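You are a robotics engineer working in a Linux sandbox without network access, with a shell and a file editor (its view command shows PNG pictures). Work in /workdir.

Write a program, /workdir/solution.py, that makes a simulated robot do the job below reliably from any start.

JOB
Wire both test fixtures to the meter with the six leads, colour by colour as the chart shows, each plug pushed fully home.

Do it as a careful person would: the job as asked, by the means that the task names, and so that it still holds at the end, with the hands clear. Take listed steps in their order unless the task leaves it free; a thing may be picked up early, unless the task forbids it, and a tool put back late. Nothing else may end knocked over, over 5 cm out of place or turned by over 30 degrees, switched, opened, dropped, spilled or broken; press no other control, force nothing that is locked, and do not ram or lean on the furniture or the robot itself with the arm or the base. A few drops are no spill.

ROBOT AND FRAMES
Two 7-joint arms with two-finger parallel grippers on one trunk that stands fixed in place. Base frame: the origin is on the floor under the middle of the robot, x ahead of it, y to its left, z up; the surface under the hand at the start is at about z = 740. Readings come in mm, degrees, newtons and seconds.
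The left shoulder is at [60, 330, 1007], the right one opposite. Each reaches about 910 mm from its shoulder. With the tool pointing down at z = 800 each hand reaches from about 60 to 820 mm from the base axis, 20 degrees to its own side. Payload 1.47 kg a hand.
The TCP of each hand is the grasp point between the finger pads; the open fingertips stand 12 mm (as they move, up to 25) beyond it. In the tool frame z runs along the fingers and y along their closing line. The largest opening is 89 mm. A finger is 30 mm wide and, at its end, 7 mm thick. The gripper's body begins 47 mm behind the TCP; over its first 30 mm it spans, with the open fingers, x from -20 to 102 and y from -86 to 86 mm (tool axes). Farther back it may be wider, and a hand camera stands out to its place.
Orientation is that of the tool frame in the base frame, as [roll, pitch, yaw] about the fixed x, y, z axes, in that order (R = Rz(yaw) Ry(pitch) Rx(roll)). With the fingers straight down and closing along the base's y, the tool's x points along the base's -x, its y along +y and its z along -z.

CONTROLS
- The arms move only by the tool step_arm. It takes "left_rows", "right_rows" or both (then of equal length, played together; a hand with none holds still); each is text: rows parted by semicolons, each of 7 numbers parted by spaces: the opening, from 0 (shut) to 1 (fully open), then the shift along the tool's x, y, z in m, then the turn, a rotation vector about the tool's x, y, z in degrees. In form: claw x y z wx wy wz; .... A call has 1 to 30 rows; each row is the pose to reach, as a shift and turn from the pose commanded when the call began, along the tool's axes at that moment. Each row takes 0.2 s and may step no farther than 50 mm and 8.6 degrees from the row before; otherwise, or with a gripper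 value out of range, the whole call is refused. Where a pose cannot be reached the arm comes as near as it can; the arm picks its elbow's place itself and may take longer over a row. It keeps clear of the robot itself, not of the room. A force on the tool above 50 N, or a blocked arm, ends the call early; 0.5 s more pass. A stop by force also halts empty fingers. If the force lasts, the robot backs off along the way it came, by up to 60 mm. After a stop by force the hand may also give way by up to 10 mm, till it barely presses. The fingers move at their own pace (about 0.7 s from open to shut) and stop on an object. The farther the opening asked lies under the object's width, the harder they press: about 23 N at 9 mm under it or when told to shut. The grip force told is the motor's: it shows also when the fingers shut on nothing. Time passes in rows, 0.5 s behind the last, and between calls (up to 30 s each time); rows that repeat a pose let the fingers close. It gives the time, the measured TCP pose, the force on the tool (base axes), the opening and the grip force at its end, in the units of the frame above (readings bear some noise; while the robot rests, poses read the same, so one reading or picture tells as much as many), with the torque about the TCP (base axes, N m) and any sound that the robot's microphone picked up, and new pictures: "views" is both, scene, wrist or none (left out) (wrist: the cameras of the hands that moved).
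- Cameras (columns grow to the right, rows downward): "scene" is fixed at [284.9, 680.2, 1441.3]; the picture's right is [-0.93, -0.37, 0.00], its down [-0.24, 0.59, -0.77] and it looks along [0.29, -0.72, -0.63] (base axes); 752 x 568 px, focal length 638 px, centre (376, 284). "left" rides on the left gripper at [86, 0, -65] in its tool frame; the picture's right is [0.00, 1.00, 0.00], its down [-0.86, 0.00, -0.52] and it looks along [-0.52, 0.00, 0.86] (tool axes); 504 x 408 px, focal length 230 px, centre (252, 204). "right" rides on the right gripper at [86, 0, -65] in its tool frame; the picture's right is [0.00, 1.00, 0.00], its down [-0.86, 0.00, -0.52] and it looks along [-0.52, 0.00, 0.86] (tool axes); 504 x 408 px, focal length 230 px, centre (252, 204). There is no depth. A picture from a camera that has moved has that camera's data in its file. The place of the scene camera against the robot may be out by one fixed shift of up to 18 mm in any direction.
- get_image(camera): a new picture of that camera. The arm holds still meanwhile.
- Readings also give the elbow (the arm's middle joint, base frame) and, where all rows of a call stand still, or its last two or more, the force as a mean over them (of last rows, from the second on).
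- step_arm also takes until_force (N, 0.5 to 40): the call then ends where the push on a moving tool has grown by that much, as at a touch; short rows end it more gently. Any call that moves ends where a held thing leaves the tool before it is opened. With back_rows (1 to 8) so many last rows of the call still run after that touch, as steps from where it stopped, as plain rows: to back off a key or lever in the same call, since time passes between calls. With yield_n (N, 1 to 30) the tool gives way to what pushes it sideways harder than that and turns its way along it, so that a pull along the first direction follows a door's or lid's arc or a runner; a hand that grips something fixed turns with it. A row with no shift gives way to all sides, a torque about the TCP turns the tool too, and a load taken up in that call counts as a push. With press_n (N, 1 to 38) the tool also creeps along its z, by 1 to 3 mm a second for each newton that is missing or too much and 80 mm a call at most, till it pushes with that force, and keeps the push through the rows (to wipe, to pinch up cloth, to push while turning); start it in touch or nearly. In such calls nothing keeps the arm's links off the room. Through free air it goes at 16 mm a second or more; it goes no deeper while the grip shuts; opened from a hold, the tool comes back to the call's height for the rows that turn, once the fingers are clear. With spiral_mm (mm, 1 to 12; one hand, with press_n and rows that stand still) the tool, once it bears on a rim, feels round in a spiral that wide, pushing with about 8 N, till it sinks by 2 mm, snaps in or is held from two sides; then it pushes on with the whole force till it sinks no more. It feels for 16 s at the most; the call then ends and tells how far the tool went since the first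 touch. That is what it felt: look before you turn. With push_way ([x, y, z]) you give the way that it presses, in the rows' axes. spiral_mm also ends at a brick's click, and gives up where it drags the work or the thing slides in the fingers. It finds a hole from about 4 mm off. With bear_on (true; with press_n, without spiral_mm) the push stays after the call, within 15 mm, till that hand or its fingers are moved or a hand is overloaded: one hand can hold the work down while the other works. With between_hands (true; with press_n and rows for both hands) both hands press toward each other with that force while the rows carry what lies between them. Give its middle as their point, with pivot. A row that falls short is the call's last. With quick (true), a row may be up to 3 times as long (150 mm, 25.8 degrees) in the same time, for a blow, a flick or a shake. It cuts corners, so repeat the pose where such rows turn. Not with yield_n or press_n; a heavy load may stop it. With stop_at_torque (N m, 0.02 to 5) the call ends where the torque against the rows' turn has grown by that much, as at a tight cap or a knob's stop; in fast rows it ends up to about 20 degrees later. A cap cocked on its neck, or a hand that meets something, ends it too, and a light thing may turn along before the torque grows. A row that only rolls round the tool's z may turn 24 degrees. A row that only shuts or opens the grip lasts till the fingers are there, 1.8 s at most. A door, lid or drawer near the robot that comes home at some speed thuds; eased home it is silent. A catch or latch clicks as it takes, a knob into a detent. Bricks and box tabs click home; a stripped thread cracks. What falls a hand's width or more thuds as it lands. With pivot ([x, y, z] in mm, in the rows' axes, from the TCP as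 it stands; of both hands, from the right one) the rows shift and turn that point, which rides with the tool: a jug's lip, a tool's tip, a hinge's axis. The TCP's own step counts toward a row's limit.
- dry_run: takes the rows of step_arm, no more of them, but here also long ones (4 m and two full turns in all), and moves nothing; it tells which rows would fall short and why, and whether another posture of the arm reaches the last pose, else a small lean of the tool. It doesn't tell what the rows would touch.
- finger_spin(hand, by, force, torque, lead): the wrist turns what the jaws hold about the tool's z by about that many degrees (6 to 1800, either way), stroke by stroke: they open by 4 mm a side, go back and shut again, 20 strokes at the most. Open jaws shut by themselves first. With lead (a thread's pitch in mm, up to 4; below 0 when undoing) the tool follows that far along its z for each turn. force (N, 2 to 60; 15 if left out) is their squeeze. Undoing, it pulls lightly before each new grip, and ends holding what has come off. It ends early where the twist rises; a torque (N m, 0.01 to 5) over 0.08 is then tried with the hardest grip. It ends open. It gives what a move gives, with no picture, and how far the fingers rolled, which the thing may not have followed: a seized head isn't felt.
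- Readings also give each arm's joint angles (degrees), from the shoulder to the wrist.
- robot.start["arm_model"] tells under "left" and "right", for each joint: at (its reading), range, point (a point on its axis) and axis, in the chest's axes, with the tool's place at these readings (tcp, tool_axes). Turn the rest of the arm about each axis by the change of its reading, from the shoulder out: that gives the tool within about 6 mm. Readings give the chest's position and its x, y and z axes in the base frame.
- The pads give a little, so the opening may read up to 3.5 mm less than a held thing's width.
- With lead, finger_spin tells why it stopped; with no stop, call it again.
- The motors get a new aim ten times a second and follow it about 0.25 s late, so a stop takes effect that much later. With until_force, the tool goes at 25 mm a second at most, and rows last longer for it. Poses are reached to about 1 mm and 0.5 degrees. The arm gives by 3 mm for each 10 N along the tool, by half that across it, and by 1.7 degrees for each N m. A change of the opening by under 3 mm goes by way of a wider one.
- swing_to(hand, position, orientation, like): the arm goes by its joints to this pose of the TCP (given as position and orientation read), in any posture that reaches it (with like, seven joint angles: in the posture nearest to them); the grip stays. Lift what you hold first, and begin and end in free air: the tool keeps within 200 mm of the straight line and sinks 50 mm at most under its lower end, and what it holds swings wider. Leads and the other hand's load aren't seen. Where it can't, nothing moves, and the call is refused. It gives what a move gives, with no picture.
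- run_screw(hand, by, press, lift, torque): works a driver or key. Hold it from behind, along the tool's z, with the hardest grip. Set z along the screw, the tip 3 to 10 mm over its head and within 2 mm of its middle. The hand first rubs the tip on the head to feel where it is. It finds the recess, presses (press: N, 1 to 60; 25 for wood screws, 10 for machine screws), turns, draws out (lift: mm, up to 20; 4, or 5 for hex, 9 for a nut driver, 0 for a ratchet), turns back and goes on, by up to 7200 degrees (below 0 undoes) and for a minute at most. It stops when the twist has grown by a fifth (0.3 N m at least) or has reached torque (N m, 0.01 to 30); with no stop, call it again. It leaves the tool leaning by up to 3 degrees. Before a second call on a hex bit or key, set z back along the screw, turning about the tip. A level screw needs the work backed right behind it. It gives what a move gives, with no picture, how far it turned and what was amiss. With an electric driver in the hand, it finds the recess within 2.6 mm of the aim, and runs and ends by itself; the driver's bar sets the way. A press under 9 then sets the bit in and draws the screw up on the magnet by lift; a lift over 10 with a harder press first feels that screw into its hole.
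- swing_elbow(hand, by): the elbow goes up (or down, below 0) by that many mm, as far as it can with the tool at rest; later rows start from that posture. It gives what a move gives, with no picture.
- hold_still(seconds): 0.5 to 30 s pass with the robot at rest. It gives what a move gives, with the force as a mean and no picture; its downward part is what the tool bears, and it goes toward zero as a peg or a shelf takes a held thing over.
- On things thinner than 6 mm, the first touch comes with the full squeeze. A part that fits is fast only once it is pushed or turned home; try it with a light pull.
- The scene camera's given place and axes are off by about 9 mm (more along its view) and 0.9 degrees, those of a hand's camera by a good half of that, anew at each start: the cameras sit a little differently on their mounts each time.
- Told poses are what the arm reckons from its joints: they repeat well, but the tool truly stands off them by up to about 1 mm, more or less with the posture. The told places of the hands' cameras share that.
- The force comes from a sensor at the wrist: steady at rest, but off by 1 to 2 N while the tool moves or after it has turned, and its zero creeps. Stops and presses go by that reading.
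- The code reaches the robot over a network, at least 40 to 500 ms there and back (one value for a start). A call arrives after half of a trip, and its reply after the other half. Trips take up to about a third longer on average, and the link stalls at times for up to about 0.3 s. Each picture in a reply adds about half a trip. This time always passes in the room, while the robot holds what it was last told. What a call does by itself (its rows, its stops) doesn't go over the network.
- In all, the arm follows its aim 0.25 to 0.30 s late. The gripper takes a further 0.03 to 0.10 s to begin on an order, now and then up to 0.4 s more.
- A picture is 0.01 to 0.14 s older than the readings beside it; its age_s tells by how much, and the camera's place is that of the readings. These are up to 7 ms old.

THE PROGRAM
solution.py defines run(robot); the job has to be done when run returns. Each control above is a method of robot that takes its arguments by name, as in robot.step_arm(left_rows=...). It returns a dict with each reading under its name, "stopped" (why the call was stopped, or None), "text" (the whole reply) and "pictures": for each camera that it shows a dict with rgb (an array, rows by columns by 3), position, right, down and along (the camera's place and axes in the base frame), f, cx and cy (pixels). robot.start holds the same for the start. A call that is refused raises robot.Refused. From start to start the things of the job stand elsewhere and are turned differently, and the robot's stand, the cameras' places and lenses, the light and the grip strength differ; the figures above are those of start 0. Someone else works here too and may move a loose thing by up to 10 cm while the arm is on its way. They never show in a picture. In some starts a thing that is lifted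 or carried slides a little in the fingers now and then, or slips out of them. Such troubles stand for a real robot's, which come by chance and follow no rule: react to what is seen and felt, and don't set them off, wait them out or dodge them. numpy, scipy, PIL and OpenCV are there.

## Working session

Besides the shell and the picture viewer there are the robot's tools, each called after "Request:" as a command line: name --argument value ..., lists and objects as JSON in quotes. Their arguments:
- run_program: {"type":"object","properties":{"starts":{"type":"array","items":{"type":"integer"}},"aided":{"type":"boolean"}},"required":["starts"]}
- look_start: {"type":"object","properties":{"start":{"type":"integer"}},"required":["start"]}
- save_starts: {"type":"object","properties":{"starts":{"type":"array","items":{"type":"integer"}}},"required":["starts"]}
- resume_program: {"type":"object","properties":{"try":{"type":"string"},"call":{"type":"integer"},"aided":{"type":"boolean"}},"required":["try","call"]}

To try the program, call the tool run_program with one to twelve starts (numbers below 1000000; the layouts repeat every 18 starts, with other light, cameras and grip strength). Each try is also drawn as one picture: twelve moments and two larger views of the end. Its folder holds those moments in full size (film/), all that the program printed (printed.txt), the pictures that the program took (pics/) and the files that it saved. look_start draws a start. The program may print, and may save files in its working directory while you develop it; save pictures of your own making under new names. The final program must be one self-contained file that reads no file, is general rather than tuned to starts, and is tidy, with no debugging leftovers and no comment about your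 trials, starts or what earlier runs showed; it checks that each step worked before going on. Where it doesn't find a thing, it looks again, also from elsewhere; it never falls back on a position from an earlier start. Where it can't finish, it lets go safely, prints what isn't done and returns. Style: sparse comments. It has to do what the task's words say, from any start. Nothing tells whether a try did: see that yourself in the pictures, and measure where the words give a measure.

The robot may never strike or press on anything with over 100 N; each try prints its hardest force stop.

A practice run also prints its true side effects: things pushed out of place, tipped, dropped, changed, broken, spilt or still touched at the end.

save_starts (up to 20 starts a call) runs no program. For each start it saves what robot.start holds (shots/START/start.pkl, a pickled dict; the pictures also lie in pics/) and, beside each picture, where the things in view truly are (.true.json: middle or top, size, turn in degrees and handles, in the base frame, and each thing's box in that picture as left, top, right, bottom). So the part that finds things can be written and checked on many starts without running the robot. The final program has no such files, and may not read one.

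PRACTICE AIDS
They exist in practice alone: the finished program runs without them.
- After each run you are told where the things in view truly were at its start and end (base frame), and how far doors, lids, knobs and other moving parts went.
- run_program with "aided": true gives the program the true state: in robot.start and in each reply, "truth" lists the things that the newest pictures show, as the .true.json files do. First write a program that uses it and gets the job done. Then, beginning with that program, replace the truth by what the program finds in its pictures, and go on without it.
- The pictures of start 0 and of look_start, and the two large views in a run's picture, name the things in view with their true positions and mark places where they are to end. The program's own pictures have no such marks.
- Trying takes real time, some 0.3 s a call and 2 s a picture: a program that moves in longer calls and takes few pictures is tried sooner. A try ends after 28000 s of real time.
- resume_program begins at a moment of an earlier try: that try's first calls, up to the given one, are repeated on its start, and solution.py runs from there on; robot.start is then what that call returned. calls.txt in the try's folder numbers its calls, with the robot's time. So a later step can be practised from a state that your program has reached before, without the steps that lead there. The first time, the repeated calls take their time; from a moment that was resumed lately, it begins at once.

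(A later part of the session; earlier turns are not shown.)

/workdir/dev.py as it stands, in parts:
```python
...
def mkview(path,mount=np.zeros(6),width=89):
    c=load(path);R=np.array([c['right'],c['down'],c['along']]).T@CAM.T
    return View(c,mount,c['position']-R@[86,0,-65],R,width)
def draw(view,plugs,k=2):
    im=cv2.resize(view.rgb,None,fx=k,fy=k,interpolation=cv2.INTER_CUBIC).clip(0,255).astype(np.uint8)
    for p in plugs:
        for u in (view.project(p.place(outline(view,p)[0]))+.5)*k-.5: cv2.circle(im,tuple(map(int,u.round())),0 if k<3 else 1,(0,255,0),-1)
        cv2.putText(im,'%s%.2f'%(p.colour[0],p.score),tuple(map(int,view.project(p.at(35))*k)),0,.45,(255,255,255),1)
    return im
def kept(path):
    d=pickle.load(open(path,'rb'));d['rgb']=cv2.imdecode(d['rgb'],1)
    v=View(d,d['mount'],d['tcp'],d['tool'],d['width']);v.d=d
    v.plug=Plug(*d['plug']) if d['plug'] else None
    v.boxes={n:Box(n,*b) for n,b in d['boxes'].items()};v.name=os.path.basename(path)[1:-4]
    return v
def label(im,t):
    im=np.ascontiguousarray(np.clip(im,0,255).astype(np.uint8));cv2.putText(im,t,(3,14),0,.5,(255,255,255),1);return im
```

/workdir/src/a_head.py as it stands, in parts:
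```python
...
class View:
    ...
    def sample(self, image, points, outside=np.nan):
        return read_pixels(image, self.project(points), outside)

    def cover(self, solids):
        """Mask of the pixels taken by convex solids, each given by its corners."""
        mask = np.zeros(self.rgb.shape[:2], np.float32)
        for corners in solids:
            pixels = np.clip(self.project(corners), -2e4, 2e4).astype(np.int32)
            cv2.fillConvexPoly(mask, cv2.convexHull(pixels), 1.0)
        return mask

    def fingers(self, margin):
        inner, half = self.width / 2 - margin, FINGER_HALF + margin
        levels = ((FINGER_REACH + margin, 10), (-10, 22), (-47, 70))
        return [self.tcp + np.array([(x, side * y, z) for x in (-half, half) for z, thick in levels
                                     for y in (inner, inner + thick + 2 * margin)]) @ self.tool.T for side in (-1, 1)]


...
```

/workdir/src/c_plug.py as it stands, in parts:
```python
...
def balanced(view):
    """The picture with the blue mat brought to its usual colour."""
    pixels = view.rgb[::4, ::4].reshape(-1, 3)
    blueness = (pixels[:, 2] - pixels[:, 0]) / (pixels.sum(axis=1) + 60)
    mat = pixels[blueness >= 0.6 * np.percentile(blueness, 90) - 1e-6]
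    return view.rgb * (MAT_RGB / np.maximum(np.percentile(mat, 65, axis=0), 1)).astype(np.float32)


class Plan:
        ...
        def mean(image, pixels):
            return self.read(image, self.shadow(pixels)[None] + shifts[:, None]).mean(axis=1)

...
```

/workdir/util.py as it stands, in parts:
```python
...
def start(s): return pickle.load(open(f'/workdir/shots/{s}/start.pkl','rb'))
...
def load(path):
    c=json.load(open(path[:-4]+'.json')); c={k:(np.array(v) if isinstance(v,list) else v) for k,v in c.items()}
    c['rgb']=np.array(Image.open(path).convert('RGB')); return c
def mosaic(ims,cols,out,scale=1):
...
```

```bash
cd /workdir && cat src/f_job.py src/z_debug.py util.py dev.py show.py top.py
```

```text
# ---------------------------------------------------------------- the job

NIP_BEHIND_SHOULDER = 18.5
CARRY_HEIGHT = 60.0
OVER_CASES = 150.0


@dataclass
class Held:
    """A plug in the fingers: its shoulder in the tool frame, and the tool's tilt at which it lies level."""
    colour: str
    shoulder: np.ndarray
    tilt: float

    @staticmethod
    def of(plug, hand):
        return Held(plug.colour, (plug.shoulder - hand.tcp) @ hand.axes, hand.pose.tilt - plug.pitch)

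    def plug(self, hand):
        return Plug(self.colour, hand.tcp + hand.axes @ self.shoulder, hand.pose.yaw, hand.pose.tilt - self.tilt)

    def pose(self, tip, yaw):
        axes = tool_axes(yaw, self.tilt)
        return Pose(tip - PIN * heading(yaw) + axes @ (FINGER_REACH * UP - self.shoulder), yaw, self.tilt)


class Job:
    def __init__(self, robot):
        self.hands = {"A": Hand(robot, "left"), "B": Hand(robot, "right")}
        self.boxes = {}
        self.active = None

    def park(self, hand):
        self.travel(hand, Pose(np.array([330.0, hand.sign * 400.0, 1030.0]), hand.sign * 30.0, 0.0))

    def use(self, hand):
        if self.active is not hand:
            for other in self.hands.values():
                if other is not hand:
                    self.park(other)
        self.active = hand

    def clearance(self, point):
        return min([float(box.distance(point)) for box in self.boxes.values()], default=0.0)

    def travel(self, hand, goal, opening=None):
        start = hand.pose
        near = min(self.clearance(start.toward(goal, s).nip) for s in np.linspace(0, 1, 20))
        z = hand.table + (OVER_CASES if near < 100 else CARRY_HEIGHT + 10)
        if start.nip[2] < z - 30 and opening is not None:
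            hand.move(start.at_height(z))
        via = [p.at_height(z) for p in (hand.pose, goal) if p.nip[2] < z - 2]
        return hand.move(*via, goal, opening=opening, settle=1)

    def survey(self, name):
        hand = self.hands[name]
        self.use(hand)
        z = ROUGH_TABLE_Z + SOCKET_HEIGHT
        middle = self.boxes["meter"].centre[1] if self.boxes else -60.0
        self.travel(hand, camera_pose(np.array([280.0, middle + hand.sign * 130, z + 180]), 0.0, 30.0), FULL_OPEN)
        view = hand.look()
        meter, score = find_panel(view, "meter", np.array([650, middle, z]), 150, 220, np.arange(-12, 13, 4))
        ahead, left = heading(meter.yaw), heading(meter.yaw + 90)
        self.boxes.setdefault("meter", meter)
        self.travel(hand, camera_pose(meter.centre + hand.sign * 190 * left - 250 * ahead + 120 * UP, meter.yaw, 32.0))
        views = [view, hand.look()]
        fixture, fscore = find_panel(views[1], name, meter.centre + hand.sign * 275 * left, 70, 70, meter.yaw + np.arange(-36, 37, 6))
        LOG("panels", meter, score, fixture, fscore)  # DEBUG
        boxes = {"meter": meter, name: fixture}
        self.boxes[name] = fixture

        def fit(search):
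            sightings = [(v, n, find_rings(v.remount(hand.mount), b, search)) for v in views for n, b in boxes.items()]
            hand.mount, fitted, miss = adjust([s for s in sightings if s[2]], boxes, hand.mount)
            boxes.update(fitted)
            LOG("  fit", [len(s[2]) for s in sightings], hand.mount, [np.r_[b.centre, b.yaw] for b in boxes.values()], "%.2f" % miss)  # DEBUG

        fit(12)
        half = boxes["meter"].centre + hand.sign * 2 * PITCH * left
        for target, yaw, tilt in ((half, meter.yaw - hand.sign * 25, 25), (half, meter.yaw + hand.sign * 10, 6),
                                  (boxes[name].centre, boxes[name].yaw + hand.sign * 30, 25),
                                  (boxes[name].centre, boxes[name].yaw, 6)):
            back, high = (190, 110) if tilt > 10 else (150, 145)
            hand.move(camera_pose(target - back * heading(yaw) + high * UP, yaw, tilt), settle=1)
            views.append(hand.look())
        fit(7)
        for v in views: KEEP("survey", v, hand)  # DEBUG
        hand.boxes = boxes
        hand.table = boxes["meter"].centre[2] - SOCKET_HEIGHT
        self.boxes.update(boxes)

    def solids(self):
        return [box.corners(4) for box in self.boxes.values()]

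    def overview(self, hand, y):
        self.use(hand)
        meter = self.boxes["meter"]
        position = np.array([meter.centre[0] - 255, y, hand.table + 320])
        yaw = hand.sign * max(0.0, hand.sign * yaw_of(position + [86, 0, 0] - hand.shoulder))
        self.travel(hand, camera_pose(position, yaw, -8.0), FULL_OPEN)
        view = hand.look()
        KEEP("over", view, hand)  # DEBUG
        plan = Plan(view, hand.table + BARREL_R, self.solids() + [s for p in self.seated for s in p.solids(2.5)[1:3]], 360)
        plugs = plan.plugs()
        LOG("overview", " ".join("%s(%.0f,%.0f,%.0f|%.2f)" % (p.colour[0], *p.at(-10)[:2], p.yaw, p.score) for p in plugs))  # DEBUG
        return plugs

    def stretch(self, hand, pose):
        return np.linalg.norm(pose.tcp - 247 * pose.axes[:, 2] - hand.shoulder)

    def socket(self, hand, name, index):
        box = hand.boxes.get(name, self.boxes[name])
        return box.sockets()[index], box.yaw

    def pick(self, hand, plug, tilt):
        self.use(hand)
        yaw = hand.own_yaw(plug.yaw)
        self.travel(hand, Pose(at_height(plug.at(-NIP_BEHIND_SHOULDER), hand.table + 55), yaw, tilt), 22)
        view = hand.look()
        plan = Plan(view, hand.table + BARREL_R, self.solids(), 170)
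        near = [p for p in plan.plugs([plug.colour]) if flat_distance(p.middle, plug.middle) < 25]
        KEEP("hover", view, hand, near[0] if near else plug)  # DEBUG
        if not near:
            return None
        plug = fit_outline(view, near[0], np.eye(5)[[0, 1, 3]], [3, 3, 8], 2.0)
        CHECK("hover", plug)  # DEBUG
        grip = Pose(at_height(plug.at(-NIP_BEHIND_SHOULDER), hand.table + FINGER_HALF * np.sin(np.radians(tilt))),
                    hand.own_yaw(plug.yaw), tilt)
        hand.move(grip.shifted(50 * UP), grip.shifted(16 * UP), step=15)
        hand.move(grip.shifted(-4 * UP), step=3, until_force=4)
        LOG("    touch at %.1f" % (hand.pose.nip[2] - grip.nip[2]))  # DEBUG
        hand.move(hand.pose.shifted(0.8 * UP))
        hand.set_opening(0)
        LOG("    width", hand.width)  # DEBUG
        side = heading(hand.pose.yaw + 90)
        plug = Plug(plug.colour, plug.shoulder - (plug.shoulder - hand.pose.nip) @ side * side, hand.pose.yaw)
        view = hand.look()
        KEEP("grip", view, hand, plug)  # DEBUG
        if not 11.5 < hand.width < 14.2:
            hand.set_opening(22)
            return None
        plug = fit_outline(view, plug, np.eye(5)[:2], [2, 2], 2.0)
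        CHECK("grip", plug)  # DEBUG
        return Held.of(plug, hand)

    def carry(self, hand, held, goal):
        lifted = hand.pose.at_height(goal.nip[2])
        back = -heading(self.boxes["meter"].yaw)
        path = [lifted]
        for share in np.linspace(0, 1, 6)[1:-1]:
            pose = lifted.toward(goal, share)
            while self.clearance(pose.nip + 37 * heading(pose.yaw)) < 25:
                pose = pose.shifted(5 * back)
            path.append(pose)
        return hand.move(*path, goal, step=22, settle=1)

    def measure(self, hand, held):
        view, plug = hand.look(), held.plug(hand)
        KEEP("stage", view, hand, plug)  # DEBUG
        CHECK("carried", plug)  # DEBUG
        axes = [[*heading(plug.yaw), 0, 0], [*heading(plug.yaw + 90), 0, 0], [0, 0, 1, 0, 0], [0, 0, 0, 0, 1]]
        CHECK("stage", fit_outline(view, plug, axes, [2, 1, 1, 3], 2.0))  # DEBUG
        return held

    def insert(self, hand, held, name, index):
        point, yaw = self.socket(hand, name, index)
        ahead = heading(yaw)
        lift = (CARRY_HEIGHT + BARREL_R - SOCKET_HEIGHT) * UP
        self.carry(hand, held, held.pose(point - 95 * ahead + lift, yaw))
        held = self.measure(hand, held)
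        if not 11.5 < hand.width < 14.2:
            return False
        hand.move(held.pose(point - 14 * ahead + lift, yaw), held.pose(point - 14 * ahead, yaw),
                  held.pose(point - 8 * ahead, yaw), step=15, settle=1)
        view = hand.look()
        KEEP("near", view, hand, held.plug(hand), (point, yaw, name, index))  # DEBUG
        hole = find_hole(view, point, yaw, name == "meter" and held.colour == "black")
        if hole is not None:
            LOG("    hole off", hole - point)  # DEBUG
            point = hole
        for dz in (0, 1.5, -1.5):
            hand.move(held.pose(point - 3 * ahead + dz * UP, yaw), step=4)
            LOG("    before", held.plug(hand).at(PIN) - point)  # DEBUG
            hand.move(held.pose(point - 2 * ahead + dz * UP, yaw), held.pose(point + 10 * ahead + dz * UP, yaw), step=2, until_force=5.5)
            depth = (held.plug(hand).at(PIN) - point) @ ahead
            LOG("    probe", held.plug(hand).at(PIN) - point, hand.force)  # DEBUG
            if depth > 4.5:
                hand.move(hand.pose.shifted(22 * ahead), step=3, until_force=16)
                LOG("    push", held.plug(hand).at(PIN) - point, hand.force, hand.sounds)  # DEBUG
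                CHECK("home", held.plug(hand))  # DEBUG
                break
        else:
            return False
        hand.set_opening(21)
        hand.move(hand.pose.shifted(30 * UP), step=15)
        KEEP("after", hand.look(), hand, Plug(held.colour, point, yaw))  # DEBUG
        self.seated.append(Plug(held.colour, point, yaw))
        return True

    def run(self):
        self.seated = []
        self.survey("B")
        self.survey("A")
        for side, colour in (("A", "yellow"), ("A", "black"), ("A", "red"), ("B", "yellow"), ("B", "red"), ("B", "black")):
            own = self.hands[side]
            targets = [("meter", METER_COLOURS.index(colour) + (3 if side == "B" else 0)), (side, FIXTURE_COLOURS[side].index(colour))]
            for k, (name, index) in enumerate(targets):
                for attempt in range(2):
                    LOG("==", side, colour, name, index)  # DEBUG
                    plugs = [p for p in self.overview(own, self.boxes["meter"].centre[1] + own.sign * 200) if p.colour == colour]
                    plugs = sorted(plugs, key=lambda p: -own.sign * p.middle[1])[:2 - k]
                    if not plugs:
                        break
                    plug = plugs[-1]
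                    point, yaw = self.socket(own, name, index)
                    options = [(h, t) for t in (6, 10, 14, 18) for h in sorted(self.hands.values(), key=lambda h: h is not own)
                               if max(self.stretch(h, Pose(plug.at(-18), plug.yaw, t)), self.stretch(h, Pose(point - 10 * heading(yaw), yaw, t))) < 700]
                    hand, tilt = options[0]
                    held = self.pick(hand, plug, tilt)
                    if held and self.insert(hand, held, name, index):
                        break
                    if held:
                        hand.move(hand.pose.shifted(-40 * heading(yaw)))
                        hand.move(hand.pose.at_height(hand.table + 6), step=10)
                        hand.set_opening(22)
        for hand in self.hands.values():
            self.overview(hand, self.boxes["meter"].centre[1] + hand.sign * 200)
        self.park(self.active)


def run(robot):
    robot = Spy(robot)  # DEBUG
    job = Job(robot)
    h = job.hands["A"]  # DEBUG
    for p in [Pose(np.array([600, 300, 745.]), y, 6) for y in (0, -40, -70)] + [Pose(np.array([830, 300, 745.]), 10, 6)]: h.reaches(p)  # DEBUG
    job.run()


import pickle, time
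np.set_printoptions(precision=1, suppress=True, linewidth=200)
DBG = {"truth": None, "calls": 0, "clock": 0, "n": 0, "t0": time.time()}


class Spy:
    def __init__(self, robot):
        self._r = robot
        self.start, self.Refused = robot.start, robot.Refused
        DBG["truth"] = robot.start.get("truth")

    def __getattr__(self, name):
        def call(**kw):
            r = getattr(self._r, name)(**kw)
            DBG["calls"] += 1
            DBG["clock"] = r.get("clock", DBG["clock"])
            if r.get("truth"): DBG["truth"] = r["truth"]
            if name == "step_arm":
                DBG["last"] = r
                heard = re.findall(r"heard: (.*)", r["text"])
                if heard and heard != ["snap"]: LOG("    !heard", heard)
            return r
        return call


def LOG(*a):
    with open("log.txt", "a") as f:
        print("[%d %.0f]" % (DBG["calls"], DBG["clock"]), " ".join(str(x) for x in a).replace("array", ""), file=f)


def MOVED(hand, goal, options):
    err = np.linalg.norm(hand.pose.nip - goal.nip)
    if (hand.stopped and "as much as was asked" not in hand.stopped) or (not options and (err > 3 or abs(hand.pose.yaw - goal.yaw) > 2)) or np.linalg.norm(hand.force) > 12:
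        LOG("    !move", hand.side, goal.nip, "%.0f %.0f" % (goal.yaw, goal.tilt), "err %.1f %.1f" % (err, hand.pose.yaw - goal.yaw), hand.force, hand.stopped, DBG["last"][hand.side + "_joint angles"])


def KEEP(tag, view, hand, plug=None, extra=None):
    DBG["n"] += 1
    d = dict(rgb=cv2.imencode(".png", view.rgb.astype(np.uint8))[1], f=view.f, cx=view.centre[0] + .5, cy=view.centre[1] + .5, position=view.told_position,
             right=view.told_axes[:, 0], down=view.told_axes[:, 1], along=view.told_axes[:, 2], mount=hand.mount, tcp=view.tcp, tool=view.tool,
             width=view.width, side=hand.side, table=hand.table, boxes={n: (b.centre, b.yaw) for n, b in hand.boxes.items()},
             plug=plug and (plug.colour, plug.shoulder, plug.yaw, plug.pitch), truth=DBG["truth"], extra=extra)
    pickle.dump(d, open("v%03d_%s.pkl" % (DBG["calls"], tag), "wb"))


def CHECK(tag, plug):
    c = plug.at(-9.5)
    T = [t for t in DBG["truth"] or [] if t["name"] == plug.colour + " plug" and np.linalg.norm(t["centre"] - c) < 25]
    s = ""
    if T:
        t = T[0]
        s = "| est-true %s yaw %.1f truetilt %s" % (c - t["centre"], (plug.yaw - t["yaw"]) % 180 - 90, t.get("tilt"))
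    LOG("    %s %s yaw %.1f pitch %.1f score %.2f %s" % (tag, c, plug.yaw, plug.pitch, plug.score, s))
import numpy as np, pickle, json, cv2
from PIL import Image
def start(s): return pickle.load(open(f'/workdir/shots/{s}/start.pkl','rb'))
def ray(c,u,v):
    return np.array(c['along'])+np.array(c['right'])*(u-c['cx'])/c['f']+np.array(c['down'])*(v-c['cy'])/c['f']
def onz(c,u,v,z):
    d=ray(c,u,v);p=np.array(c['position']);return p+d*(z-p[2])/d[2]
def load(path):
    c=json.load(open(path[:-4]+'.json')); c={k:(np.array(v) if isinstance(v,list) else v) for k,v in c.items()}
    c['rgb']=np.array(Image.open(path).convert('RGB')); return c
def mosaic(ims,cols,out,scale=1):
    ims=[np.array(Image.open(i).convert('RGB')) if isinstance(i,str) else i for i in ims]
    ims=[np.dstack([i]*3) if i.ndim==2 else i for i in ims]
    h=max(i.shape[0] for i in ims);w=max(i.shape[1] for i in ims)
    rows=-(-len(ims)//cols);M=np.zeros((rows*h,cols*w,3),np.uint8)
    for k,i in enumerate(ims): M[k//cols*h:k//cols*h+i.shape[0],k%cols*w:k%cols*w+i.shape[1]]=np.clip(i,0,255)
    if scale!=1: M=cv2.resize(M,None,fx=scale,fy=scale,interpolation=cv2.INTER_CUBIC if scale>1 else cv2.INTER_AREA)
    Image.fromarray(M).save(out)
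import glob,time,sys,os
from util import *
for f in sorted(glob.glob('/workdir/src/[a-e]_*.py')): exec(compile(open(f).read(),f,'exec'))
np.set_printoptions(precision=1,suppress=True,linewidth=200)
CAM=np.array([[0,1,0],[-.857,0,-.515],[-.515,0,.857]]).T
def mkview(path,mount=np.zeros(6),width=89):
    c=load(path);R=np.array([c['right'],c['down'],c['along']]).T@CAM.T
    return View(c,mount,c['position']-R@[86,0,-65],R,width)
def draw(view,plugs,k=2):
    im=cv2.resize(view.rgb,None,fx=k,fy=k,interpolation=cv2.INTER_CUBIC).clip(0,255).astype(np.uint8)
    for p in plugs:
        for u in (view.project(p.place(outline(view,p)[0]))+.5)*k-.5: cv2.circle(im,tuple(map(int,u.round())),0 if k<3 else 1,(0,255,0),-1)
        cv2.putText(im,'%s%.2f'%(p.colour[0],p.score),tuple(map(int,view.project(p.at(35))*k)),0,.45,(255,255,255),1)
    return im
def kept(path):
    d=pickle.load(open(path,'rb'));d['rgb']=cv2.imdecode(d['rgb'],1)
    v=View(d,d['mount'],d['tcp'],d['tool'],d['width']);v.d=d
    v.plug=Plug(*d['plug']) if d['plug'] else None
    v.boxes={n:Box(n,*b) for n,b in d['boxes'].items()};v.name=os.path.basename(path)[1:-4]
    return v
def label(im,t):
    im=np.ascontiguousarray(np.clip(im,0,255).astype(np.uint8));cv2.putText(im,t,(3,14),0,.5,(255,255,255),1);return im
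from dev import *
# show.py run pattern[,pattern] [cols] [scale]   (pictures turned upright)
fs=sorted(f for p in sys.argv[2].split(',') for f in glob.glob(f'runs/{sys.argv[1]}/v*{p}*.pkl'))
mosaic([label(v.rgb[::-1,::-1][50:]*1.15,v.name) for v in map(kept,fs)],int(sys.argv[3]) if len(sys.argv)>3 else 3,'tmp/a.png',float(sys.argv[4]) if len(sys.argv)>4 else 1)
from dev import *
fs=sorted(f for p in sys.argv[2].split(',') for f in glob.glob(f'runs/{sys.argv[1]}/v*{p}*.pkl'))
ims=[]
for v in map(kept,fs):
    m=v.boxes['meter'].centre
    y,x=np.meshgrid(v.position[1]+np.arange(250,-250,-1.),m[0]+np.arange(60,-300,-1.))
    ims.append(label(v.sample(v.rgb,np.dstack([x,y,0*x+746]),0)*1.2,v.name))
mosaic(ims,int(sys.argv[3]) if len(sys.argv)>3 else 4,'tmp/a.png',float(sys.argv[4]) if len(sys.argv)>4 else .8)
```

```bash
cd /workdir && ls runs runs/007_start9 | head -120 && cat runs/007_start9/log.txt | head -70 && python3 top.py 007_start9 _over 4 0.8
```

```text
runs:
002_start9
003_start9
004_start9
005_start9
006_start0
006_start11
006_start13
006_start14
006_start17
006_start2
006_start5
006_start7
007_start9

runs/007_start9:
calls.txt
film
film.png
log.txt
pics
printed.txt
solution.py
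v017_survey.pkl
v030_survey.pkl
v033_over.pkl
v035_hover.pkl
v040_grip.pkl
v042_stage.pkl
v044_near.pkl
v050_after.pkl
v053_over.pkl
v055_hover.pkl
v060_grip.pkl
v062_stage.pkl
v064_near.pkl
v070_after.pkl
v073_over.pkl
v075_hover.pkl
v080_grip.pkl
v082_stage.pkl
v084_near.pkl
v090_after.pkl
v093_over.pkl
v095_over.pkl
v097_hover.pkl
v102_grip.pkl
v104_stage.pkl
v106_near.pkl
v112_after.pkl
v115_over.pkl
v117_hover.pkl
v122_grip.pkl
v124_stage.pkl
v126_near.pkl
v132_after.pkl
v135_over.pkl
v137_hover.pkl
v142_grip.pkl
v144_stage.pkl
v146_near.pkl
v152_after.pkl
v155_over.pkl
v157_hover.pkl
v160_over.pkl
v162_hover.pkl
v165_over.pkl
v167_hover.pkl
v172_grip.pkl
v174_stage.pkl
v176_near.pkl
v182_after.pkl
v185_over.pkl
v187_hover.pkl
v192_grip.pkl
v194_stage.pkl
v196_near.pkl
v202_after.pkl
v205_over.pkl
v207_hover.pkl
v209_over.pkl
v211_hover.pkl
v213_over.pkl
v215_hover.pkl
v220_grip.pkl
v224_over.pkl
v226_hover.pkl
v231_grip.pkl
v235_over.pkl
v238_over.pkl
[1 0]    dry {'stopped': None, 'text': 'every row is in reach', 'every row is in reach': ''}
[2 0]    dry {'stopped': None, 'text': 'every row is in reach', 'every row is in reach': ''}
[3 0]    dry {'stopped': None, 'text': 'left hand would fall short: row 1 (row 1: joint 7 at its end (1 is at the shoulder); short by 115.0 mm and 19.0 degrees; another posture of the arm reaches the last pose)', 'left hand would fall short': 'row 1 (row 1: joint 7 at its end (1 is at the shoulder); short by 115.0 mm and 19.0 degrees; another posture of the arm reaches the last pose)'}
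[4 0]    dry {'stopped': None, 'text': 'left hand would fall short: row 1 (row 1: the arm is stretched; short by 26.0 mm and 1.0 degrees; no clear posture reaches the last pose from here; it does with the tool turned by [5.0, -30.0, 0.0] degrees about the base axes)', 'left hand would fall short': 'row 1 (row 1: the arm is stretched; short by 26.0 mm and 1.0 degrees; no clear posture reaches the last pose from here; it does with the tool turned by [5.0, -30.0, 0.0] degrees about the base axes)'}
[9 9] panels Box(name='meter', centre=([629. , -30. , 781.7]), yaw=0.0) 0.9088798 Box(name='B', centre=([ 636.3, -311.8,  781.7]), yaw=-6.0) 0.6463565
[9 9]   fit [6, 3, 5, 3] [ 0.1 -1.3  1.3  0.4 -0.1  0.1] [([618.5, -35.5, 782.9,  -1.8]), ([ 626.8, -309.4,  782.9,   -5.1])] 0.05
[17 18]   fit [6, 3, 5, 3, 6, 1, 6, 3, 0, 3, 1, 3] [-1.4 -0.6  3.6  0.4 -0.1  0. ] [([620.4, -37.1, 782.2,  -1.9]), ([ 628.9, -310.6,  782.2,   -4.9])] 0.14
[22 29] panels Box(name='meter', centre=([623.2, -33.2, 781.7]), yaw=-4.0) 0.91120625 Box(name='A', centre=([605.6, 235.9, 781.7]), yaw=2.0) 0.60552806
[22 29]   fit [6, 3, 5, 3] [-0.8 -0.1  1.4 -0.1  0.1 -0.1] [([623.9, -33.7, 782.5,  -2. ]), ([603.5, 235.2, 782.5,   0.4])] 0.06
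[30 38]   fit [6, 3, 5, 3, 6, 1, 6, 2, 1, 3, 2, 3] [-5.6 -0.6 -1.2  0.   0.1 -0.2] [([620.5, -38.2, 782.5,  -1.9]), ([599.9, 230.5, 782.5,   0.4])] 0.17
[30 38] == A yellow meter 2
[33 41] overview r(490,270,-15|0.93) y(539,-140,-10|0.92) r(512,330,-10|0.91) y(550,-77,-10|0.90) y(487,138,-35|0.89) b(546,-35,0|0.85) y(519,194,-30|0.82) b(544,29,0|0.44)
[35 47]     hover [487.8 138.6 747.1] yaw -34.1 pitch 0.0 score 1.00 | est-true [-0.2 -1.4  1.1] yaw -0.1 truetilt 90
[37 51]     touch at 0.4
[39 53]     width 12.9
[40 53]     grip [486.6 137.8 747.1] yaw -33.8 pitch 0.0 score 0.79 | est-true [-0.4 -1.2  1.1] yaw 0.2 truetilt 90
[42 56]     carried [499.6   1.6 807. ] yaw -2.1 pitch 0.1 score 0.00 | est-true [ 0.6 -1.4  1. ] yaw -0.1 truetilt 90
[42 56]     stage [501.2   1.6 805.6] yaw -2.1 pitch 1.8 score 1.00 | est-true [ 2.2 -1.4 -0.4] yaw -0.1 truetilt 90
[44 59]       hole score 0.98
[44 59]     hole off [-0.5  0.5  0. ]
[45 60]     before [-2.4 -0.1  0.8]
[46 63]     probe [ 9.8 -0.1  0.4] [-2.1  1.9  0.9]
[47 65]     push [19.  -0.4  0.2] [-2.   0.6  1.6] snap
[47 65]     home [612.7  -1.4 782.8] yaw -1.6 pitch -0.2 score 0.00 | est-true [ 0.7 -1.4  0.8] yaw 0.4 truetilt 90
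[50 67] == A yellow A 2
[53 70] overview r(490,271,-15|0.95) r(512,330,-10|0.94) y(539,-140,-10|0.93) y(550,-77,-10|0.92) y(522,198,35|0.83) b(547,-35,0|0.82) b(543,29,0|0.43)
[55 74]     hover [522.8 197.9 747.1] yaw 32.3 pitch 0.0 score 1.00 | est-true [ 0.8 -1.1  0.1] yaw 0.3 truetilt 90
[57 78]     touch at 0.6
[59 80]     width 12.9
[60 80]     grip [523.7 197.9 747.1] yaw 32.2 pitch 0.0 score 0.85 | est-true [ 1.7 -0.1  0.1] yaw 0.2 truetilt 90
[62 83]     carried [477.2 193.9 806.9] yaw 0.6 pitch 0.2 score 0.00 | est-true [ 1.2 -1.1  0.9] yaw 0.6 truetilt 91
[62 83]     stage [478.8 193.5 805.8] yaw 0.6 pitch 2.7 score 0.98 | est-true [ 2.8 -1.5 -0.2] yaw 0.6 truetilt 91
[64 86]       hole score 0.94
[64 86]     hole off [-0.6 -0.1  0. ]
[65 87]     before [-2.6 -0.  -0.4]
[66 89]     probe [ 9.4  0.8 -0.1] [-2.3  1.2  0.8]
[67 91]     push [19.2  1.  -0.4] [-1.3  0.6  0.1] snap
[67 91]     home [591.3 195.  782.4] yaw 0.7 pitch -0.6 score 0.00 | est-true [ 1.3 -1.   0.4] yaw 0.7 truetilt 91
[70 93] == A black meter 1
[73 97] overview r(490,271,-15|0.96) r(512,330,-10|0.93) y(539,-140,-10|0.92) y(549,-76,-10|0.89) b(547,-35,0|0.81) b(543,29,0|0.45)
[75 100]     hover [549.3 -36.2 747.1] yaw -0.9 pitch 0.0 score 1.00 | est-true [ 0.3 -1.2  1.1] yaw 0.1 truetilt 90
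[77 105]     touch at 0.7
[79 106]     width 12.9
[80 106]     grip [548.7 -37.1 747.1] yaw -0.9 pitch 0.0 score 0.85 | est-true [-0.3 -1.1  1.1] yaw 0.1 truetilt 90
[82 109]     carried [500.7  38.  806.4] yaw -1.9 pitch -0.4 score 0.00 | est-true [-0.3 -1.   0.4] yaw 0.1 truetilt 90
[82 109]     stage [503.5  38.  805. ] yaw -1.9 pitch -1.3 score 0.87 | est-true [ 2.5 -1.  -1. ] yaw 0.1 truetilt 90
[84 112]       hole score 0.93
[84 112]     hole off [-0.5  0.5  0. ]
[85 113]     before [-3.1  0.7 -0.4]
[86 115]     probe [9.1 0.1 0.5] [-2.1  1.8  1.1]
[87 117]     push [18.3 -0.1 -0.3] [-1.2  1.  -0.4] snap
[87 117]     home [613.2  35.2 782.5] yaw -2.1 pitch -0.4 score 0.00 | est-true [ 0.2 -0.8  0.5] yaw -0.1 truetilt 91
[90 119] == A black A 1
[93 123] overview r(490,270,-15|0.95) r(513,329,-10|0.92) y(538,-140,-10|0.91) y(550,-77,-10|0.91)
[93 123] == A red meter 0
[95 125] overview r(489,271,-15|0.95) r(512,330,-10|0.94) y(550,-77,-10|0.91) y(539,-140,-10|0.91)
[97 128]     hover [490.1 270.6 747.1] yaw -15.3 pitch 0.0 score 1.00 | est-true [ 0.1 -1.4  1.1] yaw -0.3 truetilt 90
[99 132]     touch at 0.6
[101 133]     width 13.2
[102 133]     grip [489.4 269.1 747.1] yaw -15.3 pitch 0.0 score 0.84 | est-true [ 0.4 -1.9  1.1] yaw 0.7 truetilt 90
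[104 137]     carried [501.5  72.8 806.9] yaw -2.0 pitch 0.1 score 0.00 | est-true [ 0.5 -2.2  0.9] yaw 0.0 truetilt 90
[104 137]     stage [502.4  73.5 806.5] yaw -2.0 pitch 0.7 score 0.96 | est-true [ 1.4 -1.5  0.5] yaw 0.0 truetilt 90
[106 140]       hole score 0.86
[106 140]     hole off [-0.2  0.5  0. ]
[107 141]     before [-2.9 -0.3 -0.3]
[108 143]     probe [ 9.7 -0.4  0.3] [-2.5 -0.3 -0.1]
[109 145]     push [18.4 -0.9  0.1] [-1.6 -0.5 -0.5] snap
[109 145]     home [614.9  70.3 782.9] yaw -2.0 pitch -0.6 score 0.00 | est-true [ 0.9 -1.7  0.9] yaw 0.0 truetilt 90
[112 147] == A red A 0
[115 151] overview r(511,332,50|0.94) y(538,-139,-10|0.91) y(549,-76,-10|0.90)
```

View /workdir/tmp/a.png

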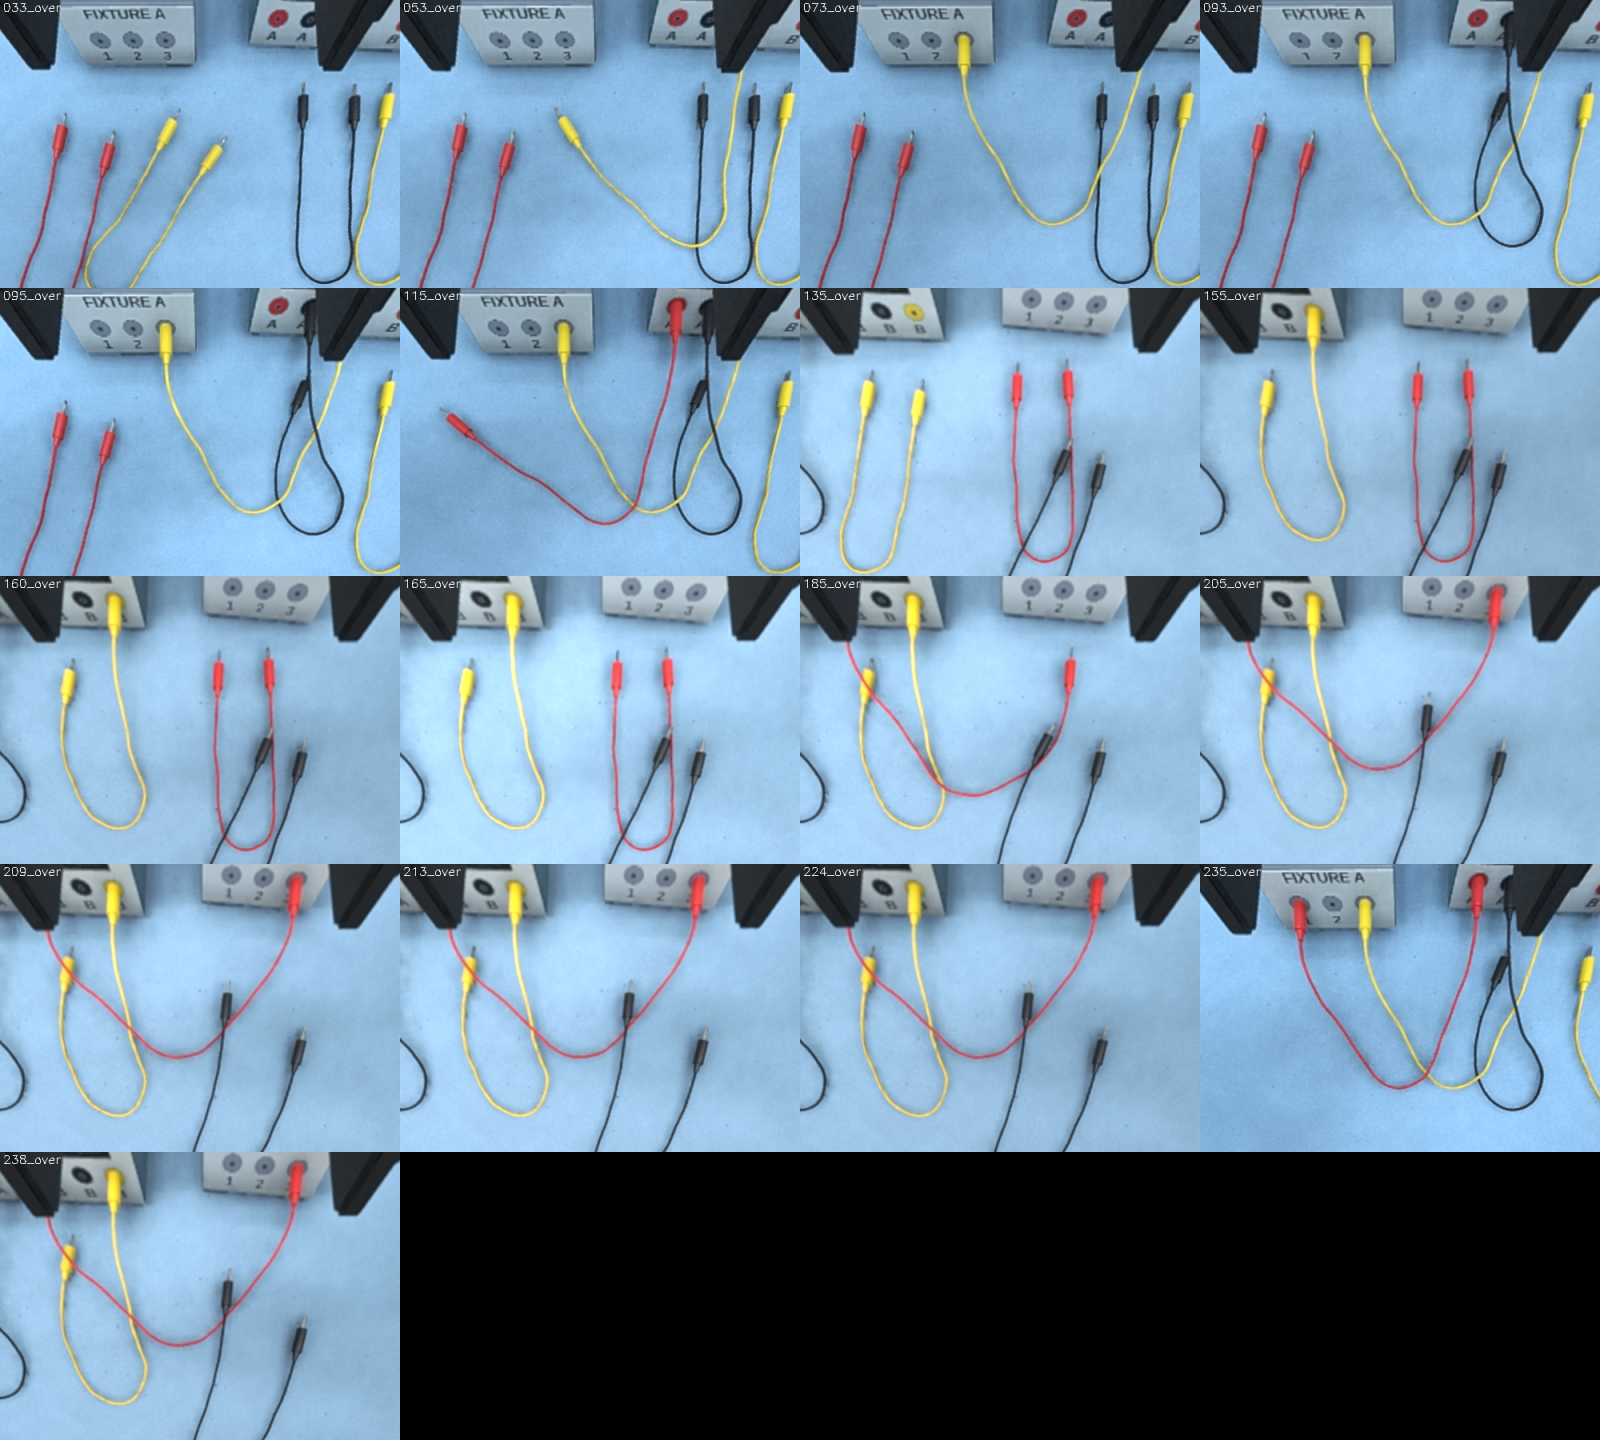

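View /workdir/start0/pics/000_scene.png

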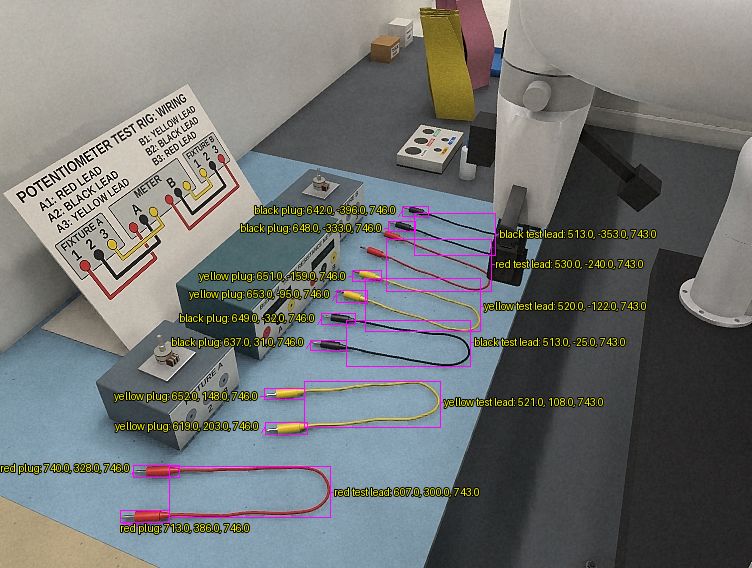

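```bash
cd /workdir && ls runs/006_start0 runs/006_start0/pics shots/0 shots/0/pics && python3 -c "
from util import *
import glob
fs=sorted(glob.glob('runs/006_start0/pics/*.png'))
print(len(fs))
mosaic([np.array(Image.open(f).convert('RGB'))[::-1,::-1] for f in fs if 'scene' not in f][:12],4,'tmp/a.png',0.8)"
```

```text
runs/006_start0:
calls.txt
film
film.png
pics
printed.txt
solution.py

runs/006_start0/pics:
000_left.json
000_left.png
000_right.json
000_right.png
000_scene.json
000_scene.png
001_right.json
001_right.png
002_left.json
002_left.png
003_left.json
003_left.png
005_left.json
005_left.png
008_right.json
008_right.png
009_right.json
009_right.png

shots/0:
pics
start.pkl

shots/0/pics:
000_left.json
000_left.png
000_left.true.json
000_right.json
000_right.png
000_right.true.json
000_scene.json
000_scene.png
000_scene.true.json
9
```

View /workdir/tmp/a.png

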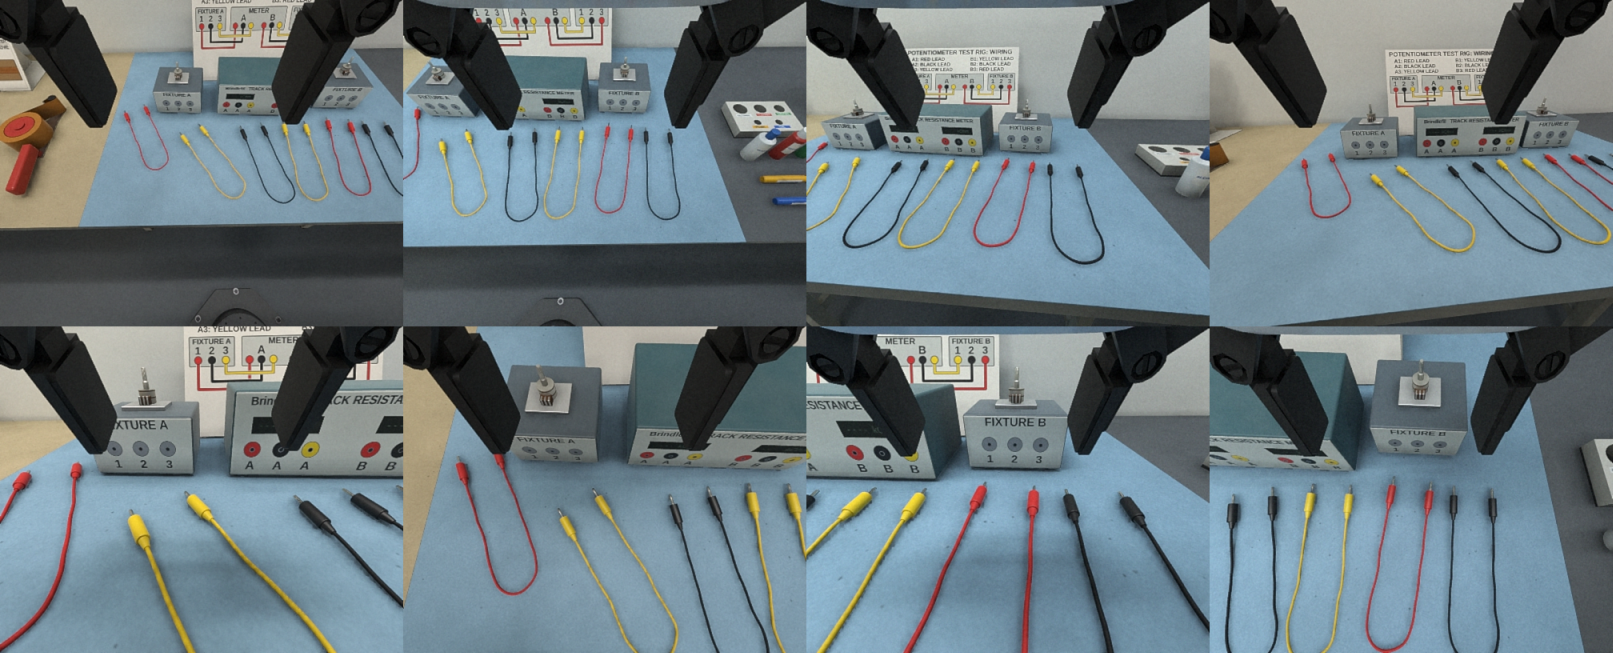

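```bash
cd /workdir && cat > t8.py <<'E'
from dev import *
ims=[]
for s in range(18):
    T=start(s)
    tr=[t for c in ('left','right','scene') for t in (lambda j:j if isinstance(j,list) else j['things'])(json.load(open(f'shots/{s}/pics/000_{c}.true.json')))]
    P=np.array([t.get('centre',t.get('middle')) for t in tr if 'plug' in t['name']]);m=P.mean(0)
    y,x=np.meshgrid(m[1]+np.arange(550,-600,-1.),m[0]+np.arange(200,-290,-1.))
    G=np.dstack([x,y,0*x+744]);out=np.zeros(G.shape);best=np.full(x.shape,1e9)
    for c in ('left','right'):
        v=mkview(f'shots/{s}/pics/000_{c}.png')
        im=v.sample(balanced(v),G,0);hid=v.sample(v.cover(v.fingers(2)),G,1)>.5
        d=np.linalg.norm(G-v.position,axis=2)+hid*1e4
        out[d<best]=im[d<best];best=np.minimum(best,d)
    ims.append(label(cv2.resize(out,None,fx=.45,fy=.45,interpolation=cv2.INTER_AREA)*1.2,'%d x%.0f y%.0f'%(s,m[0],m[1])))
mosaic(ims,3,'tmp/a.png')
E
python3 t8.py
```

```text
(no output)
```

View /workdir/tmp/a.png

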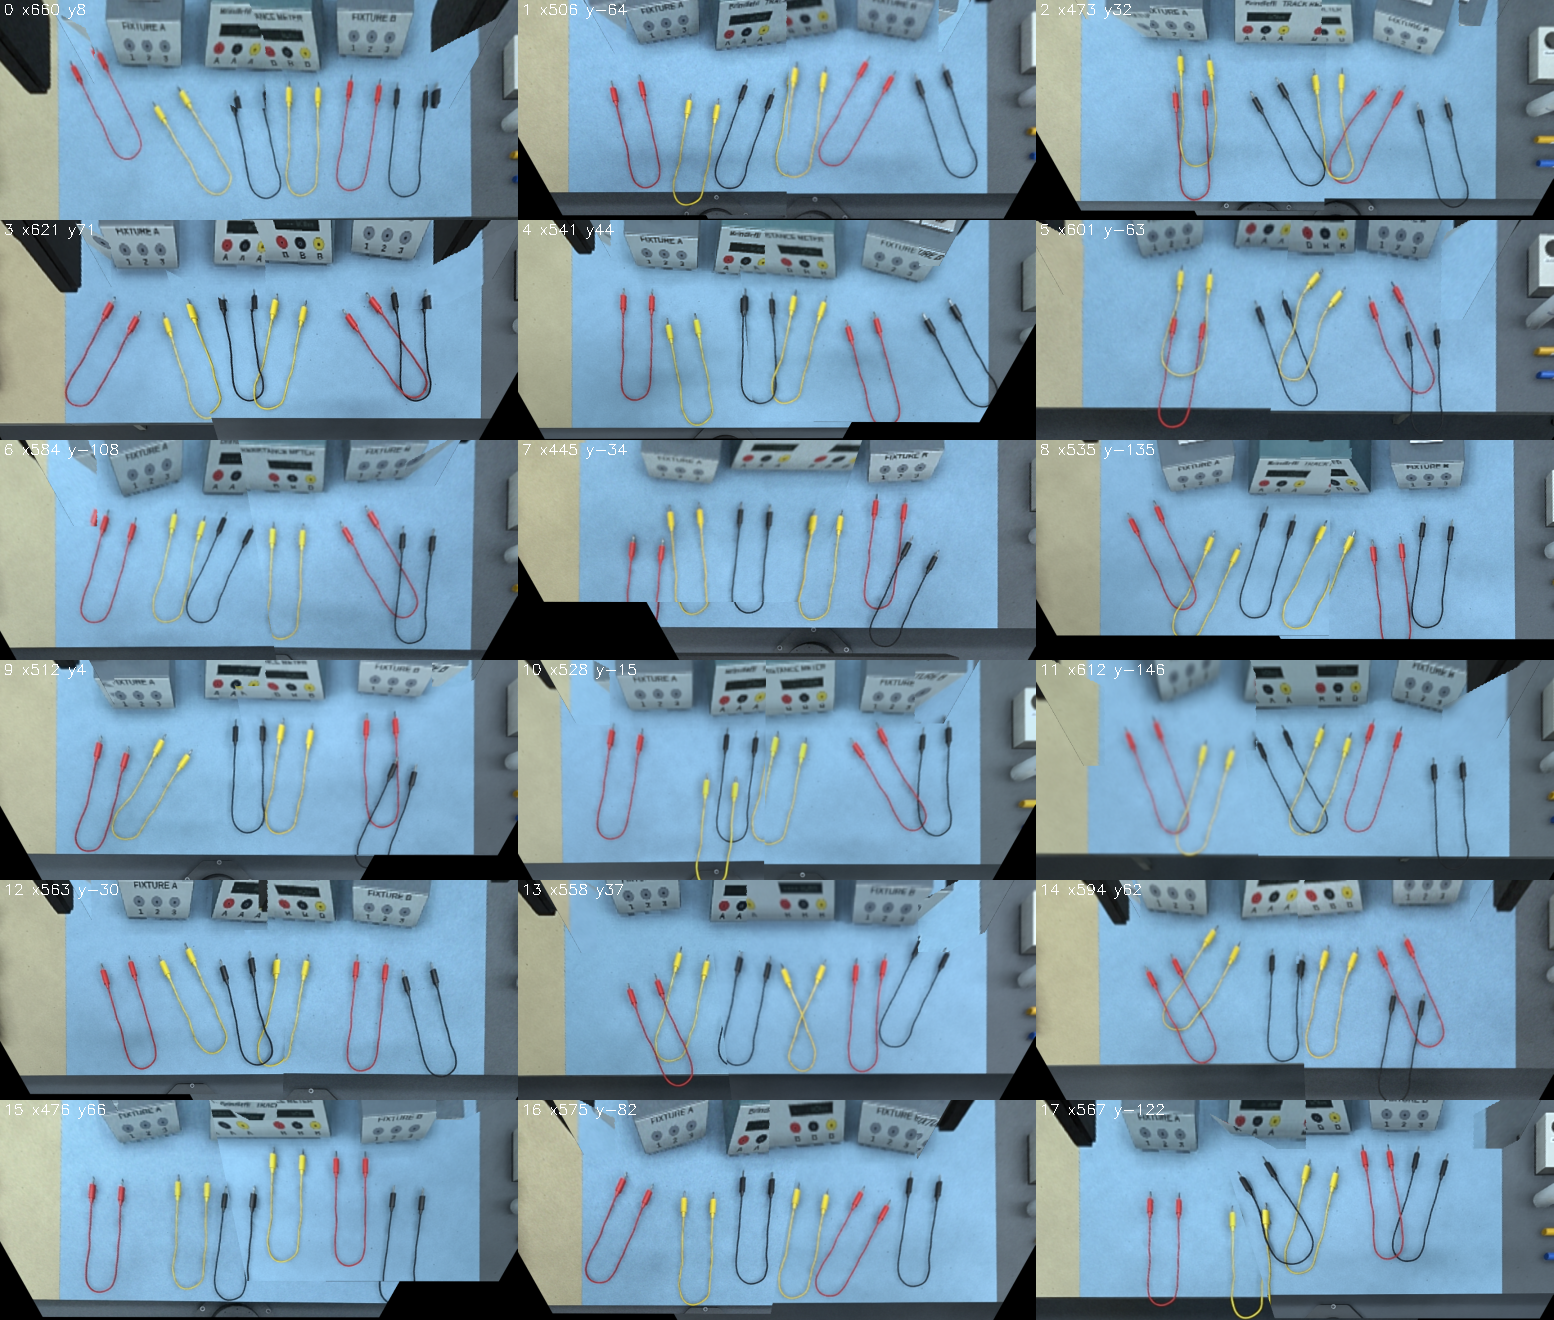

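```bash
cd /workdir && cat > t9.py <<'E'
from dev import *
ims=[]
for tag in ('grip','stage','near'):
    for f in sorted(glob.glob(f'runs/007_start9/v*{tag}.pkl'))[:8]:
        v=kept(f);k=4
        im=draw(v,[v.plug],k)
        ims.append(label(im[90*k:225*k,228*k:276*k][::-1,::-1]*1.3,v.name))
mosaic(ims,8,'tmp/a.png',.9)
E
python3 t9.py
```

```text
(no output)
```

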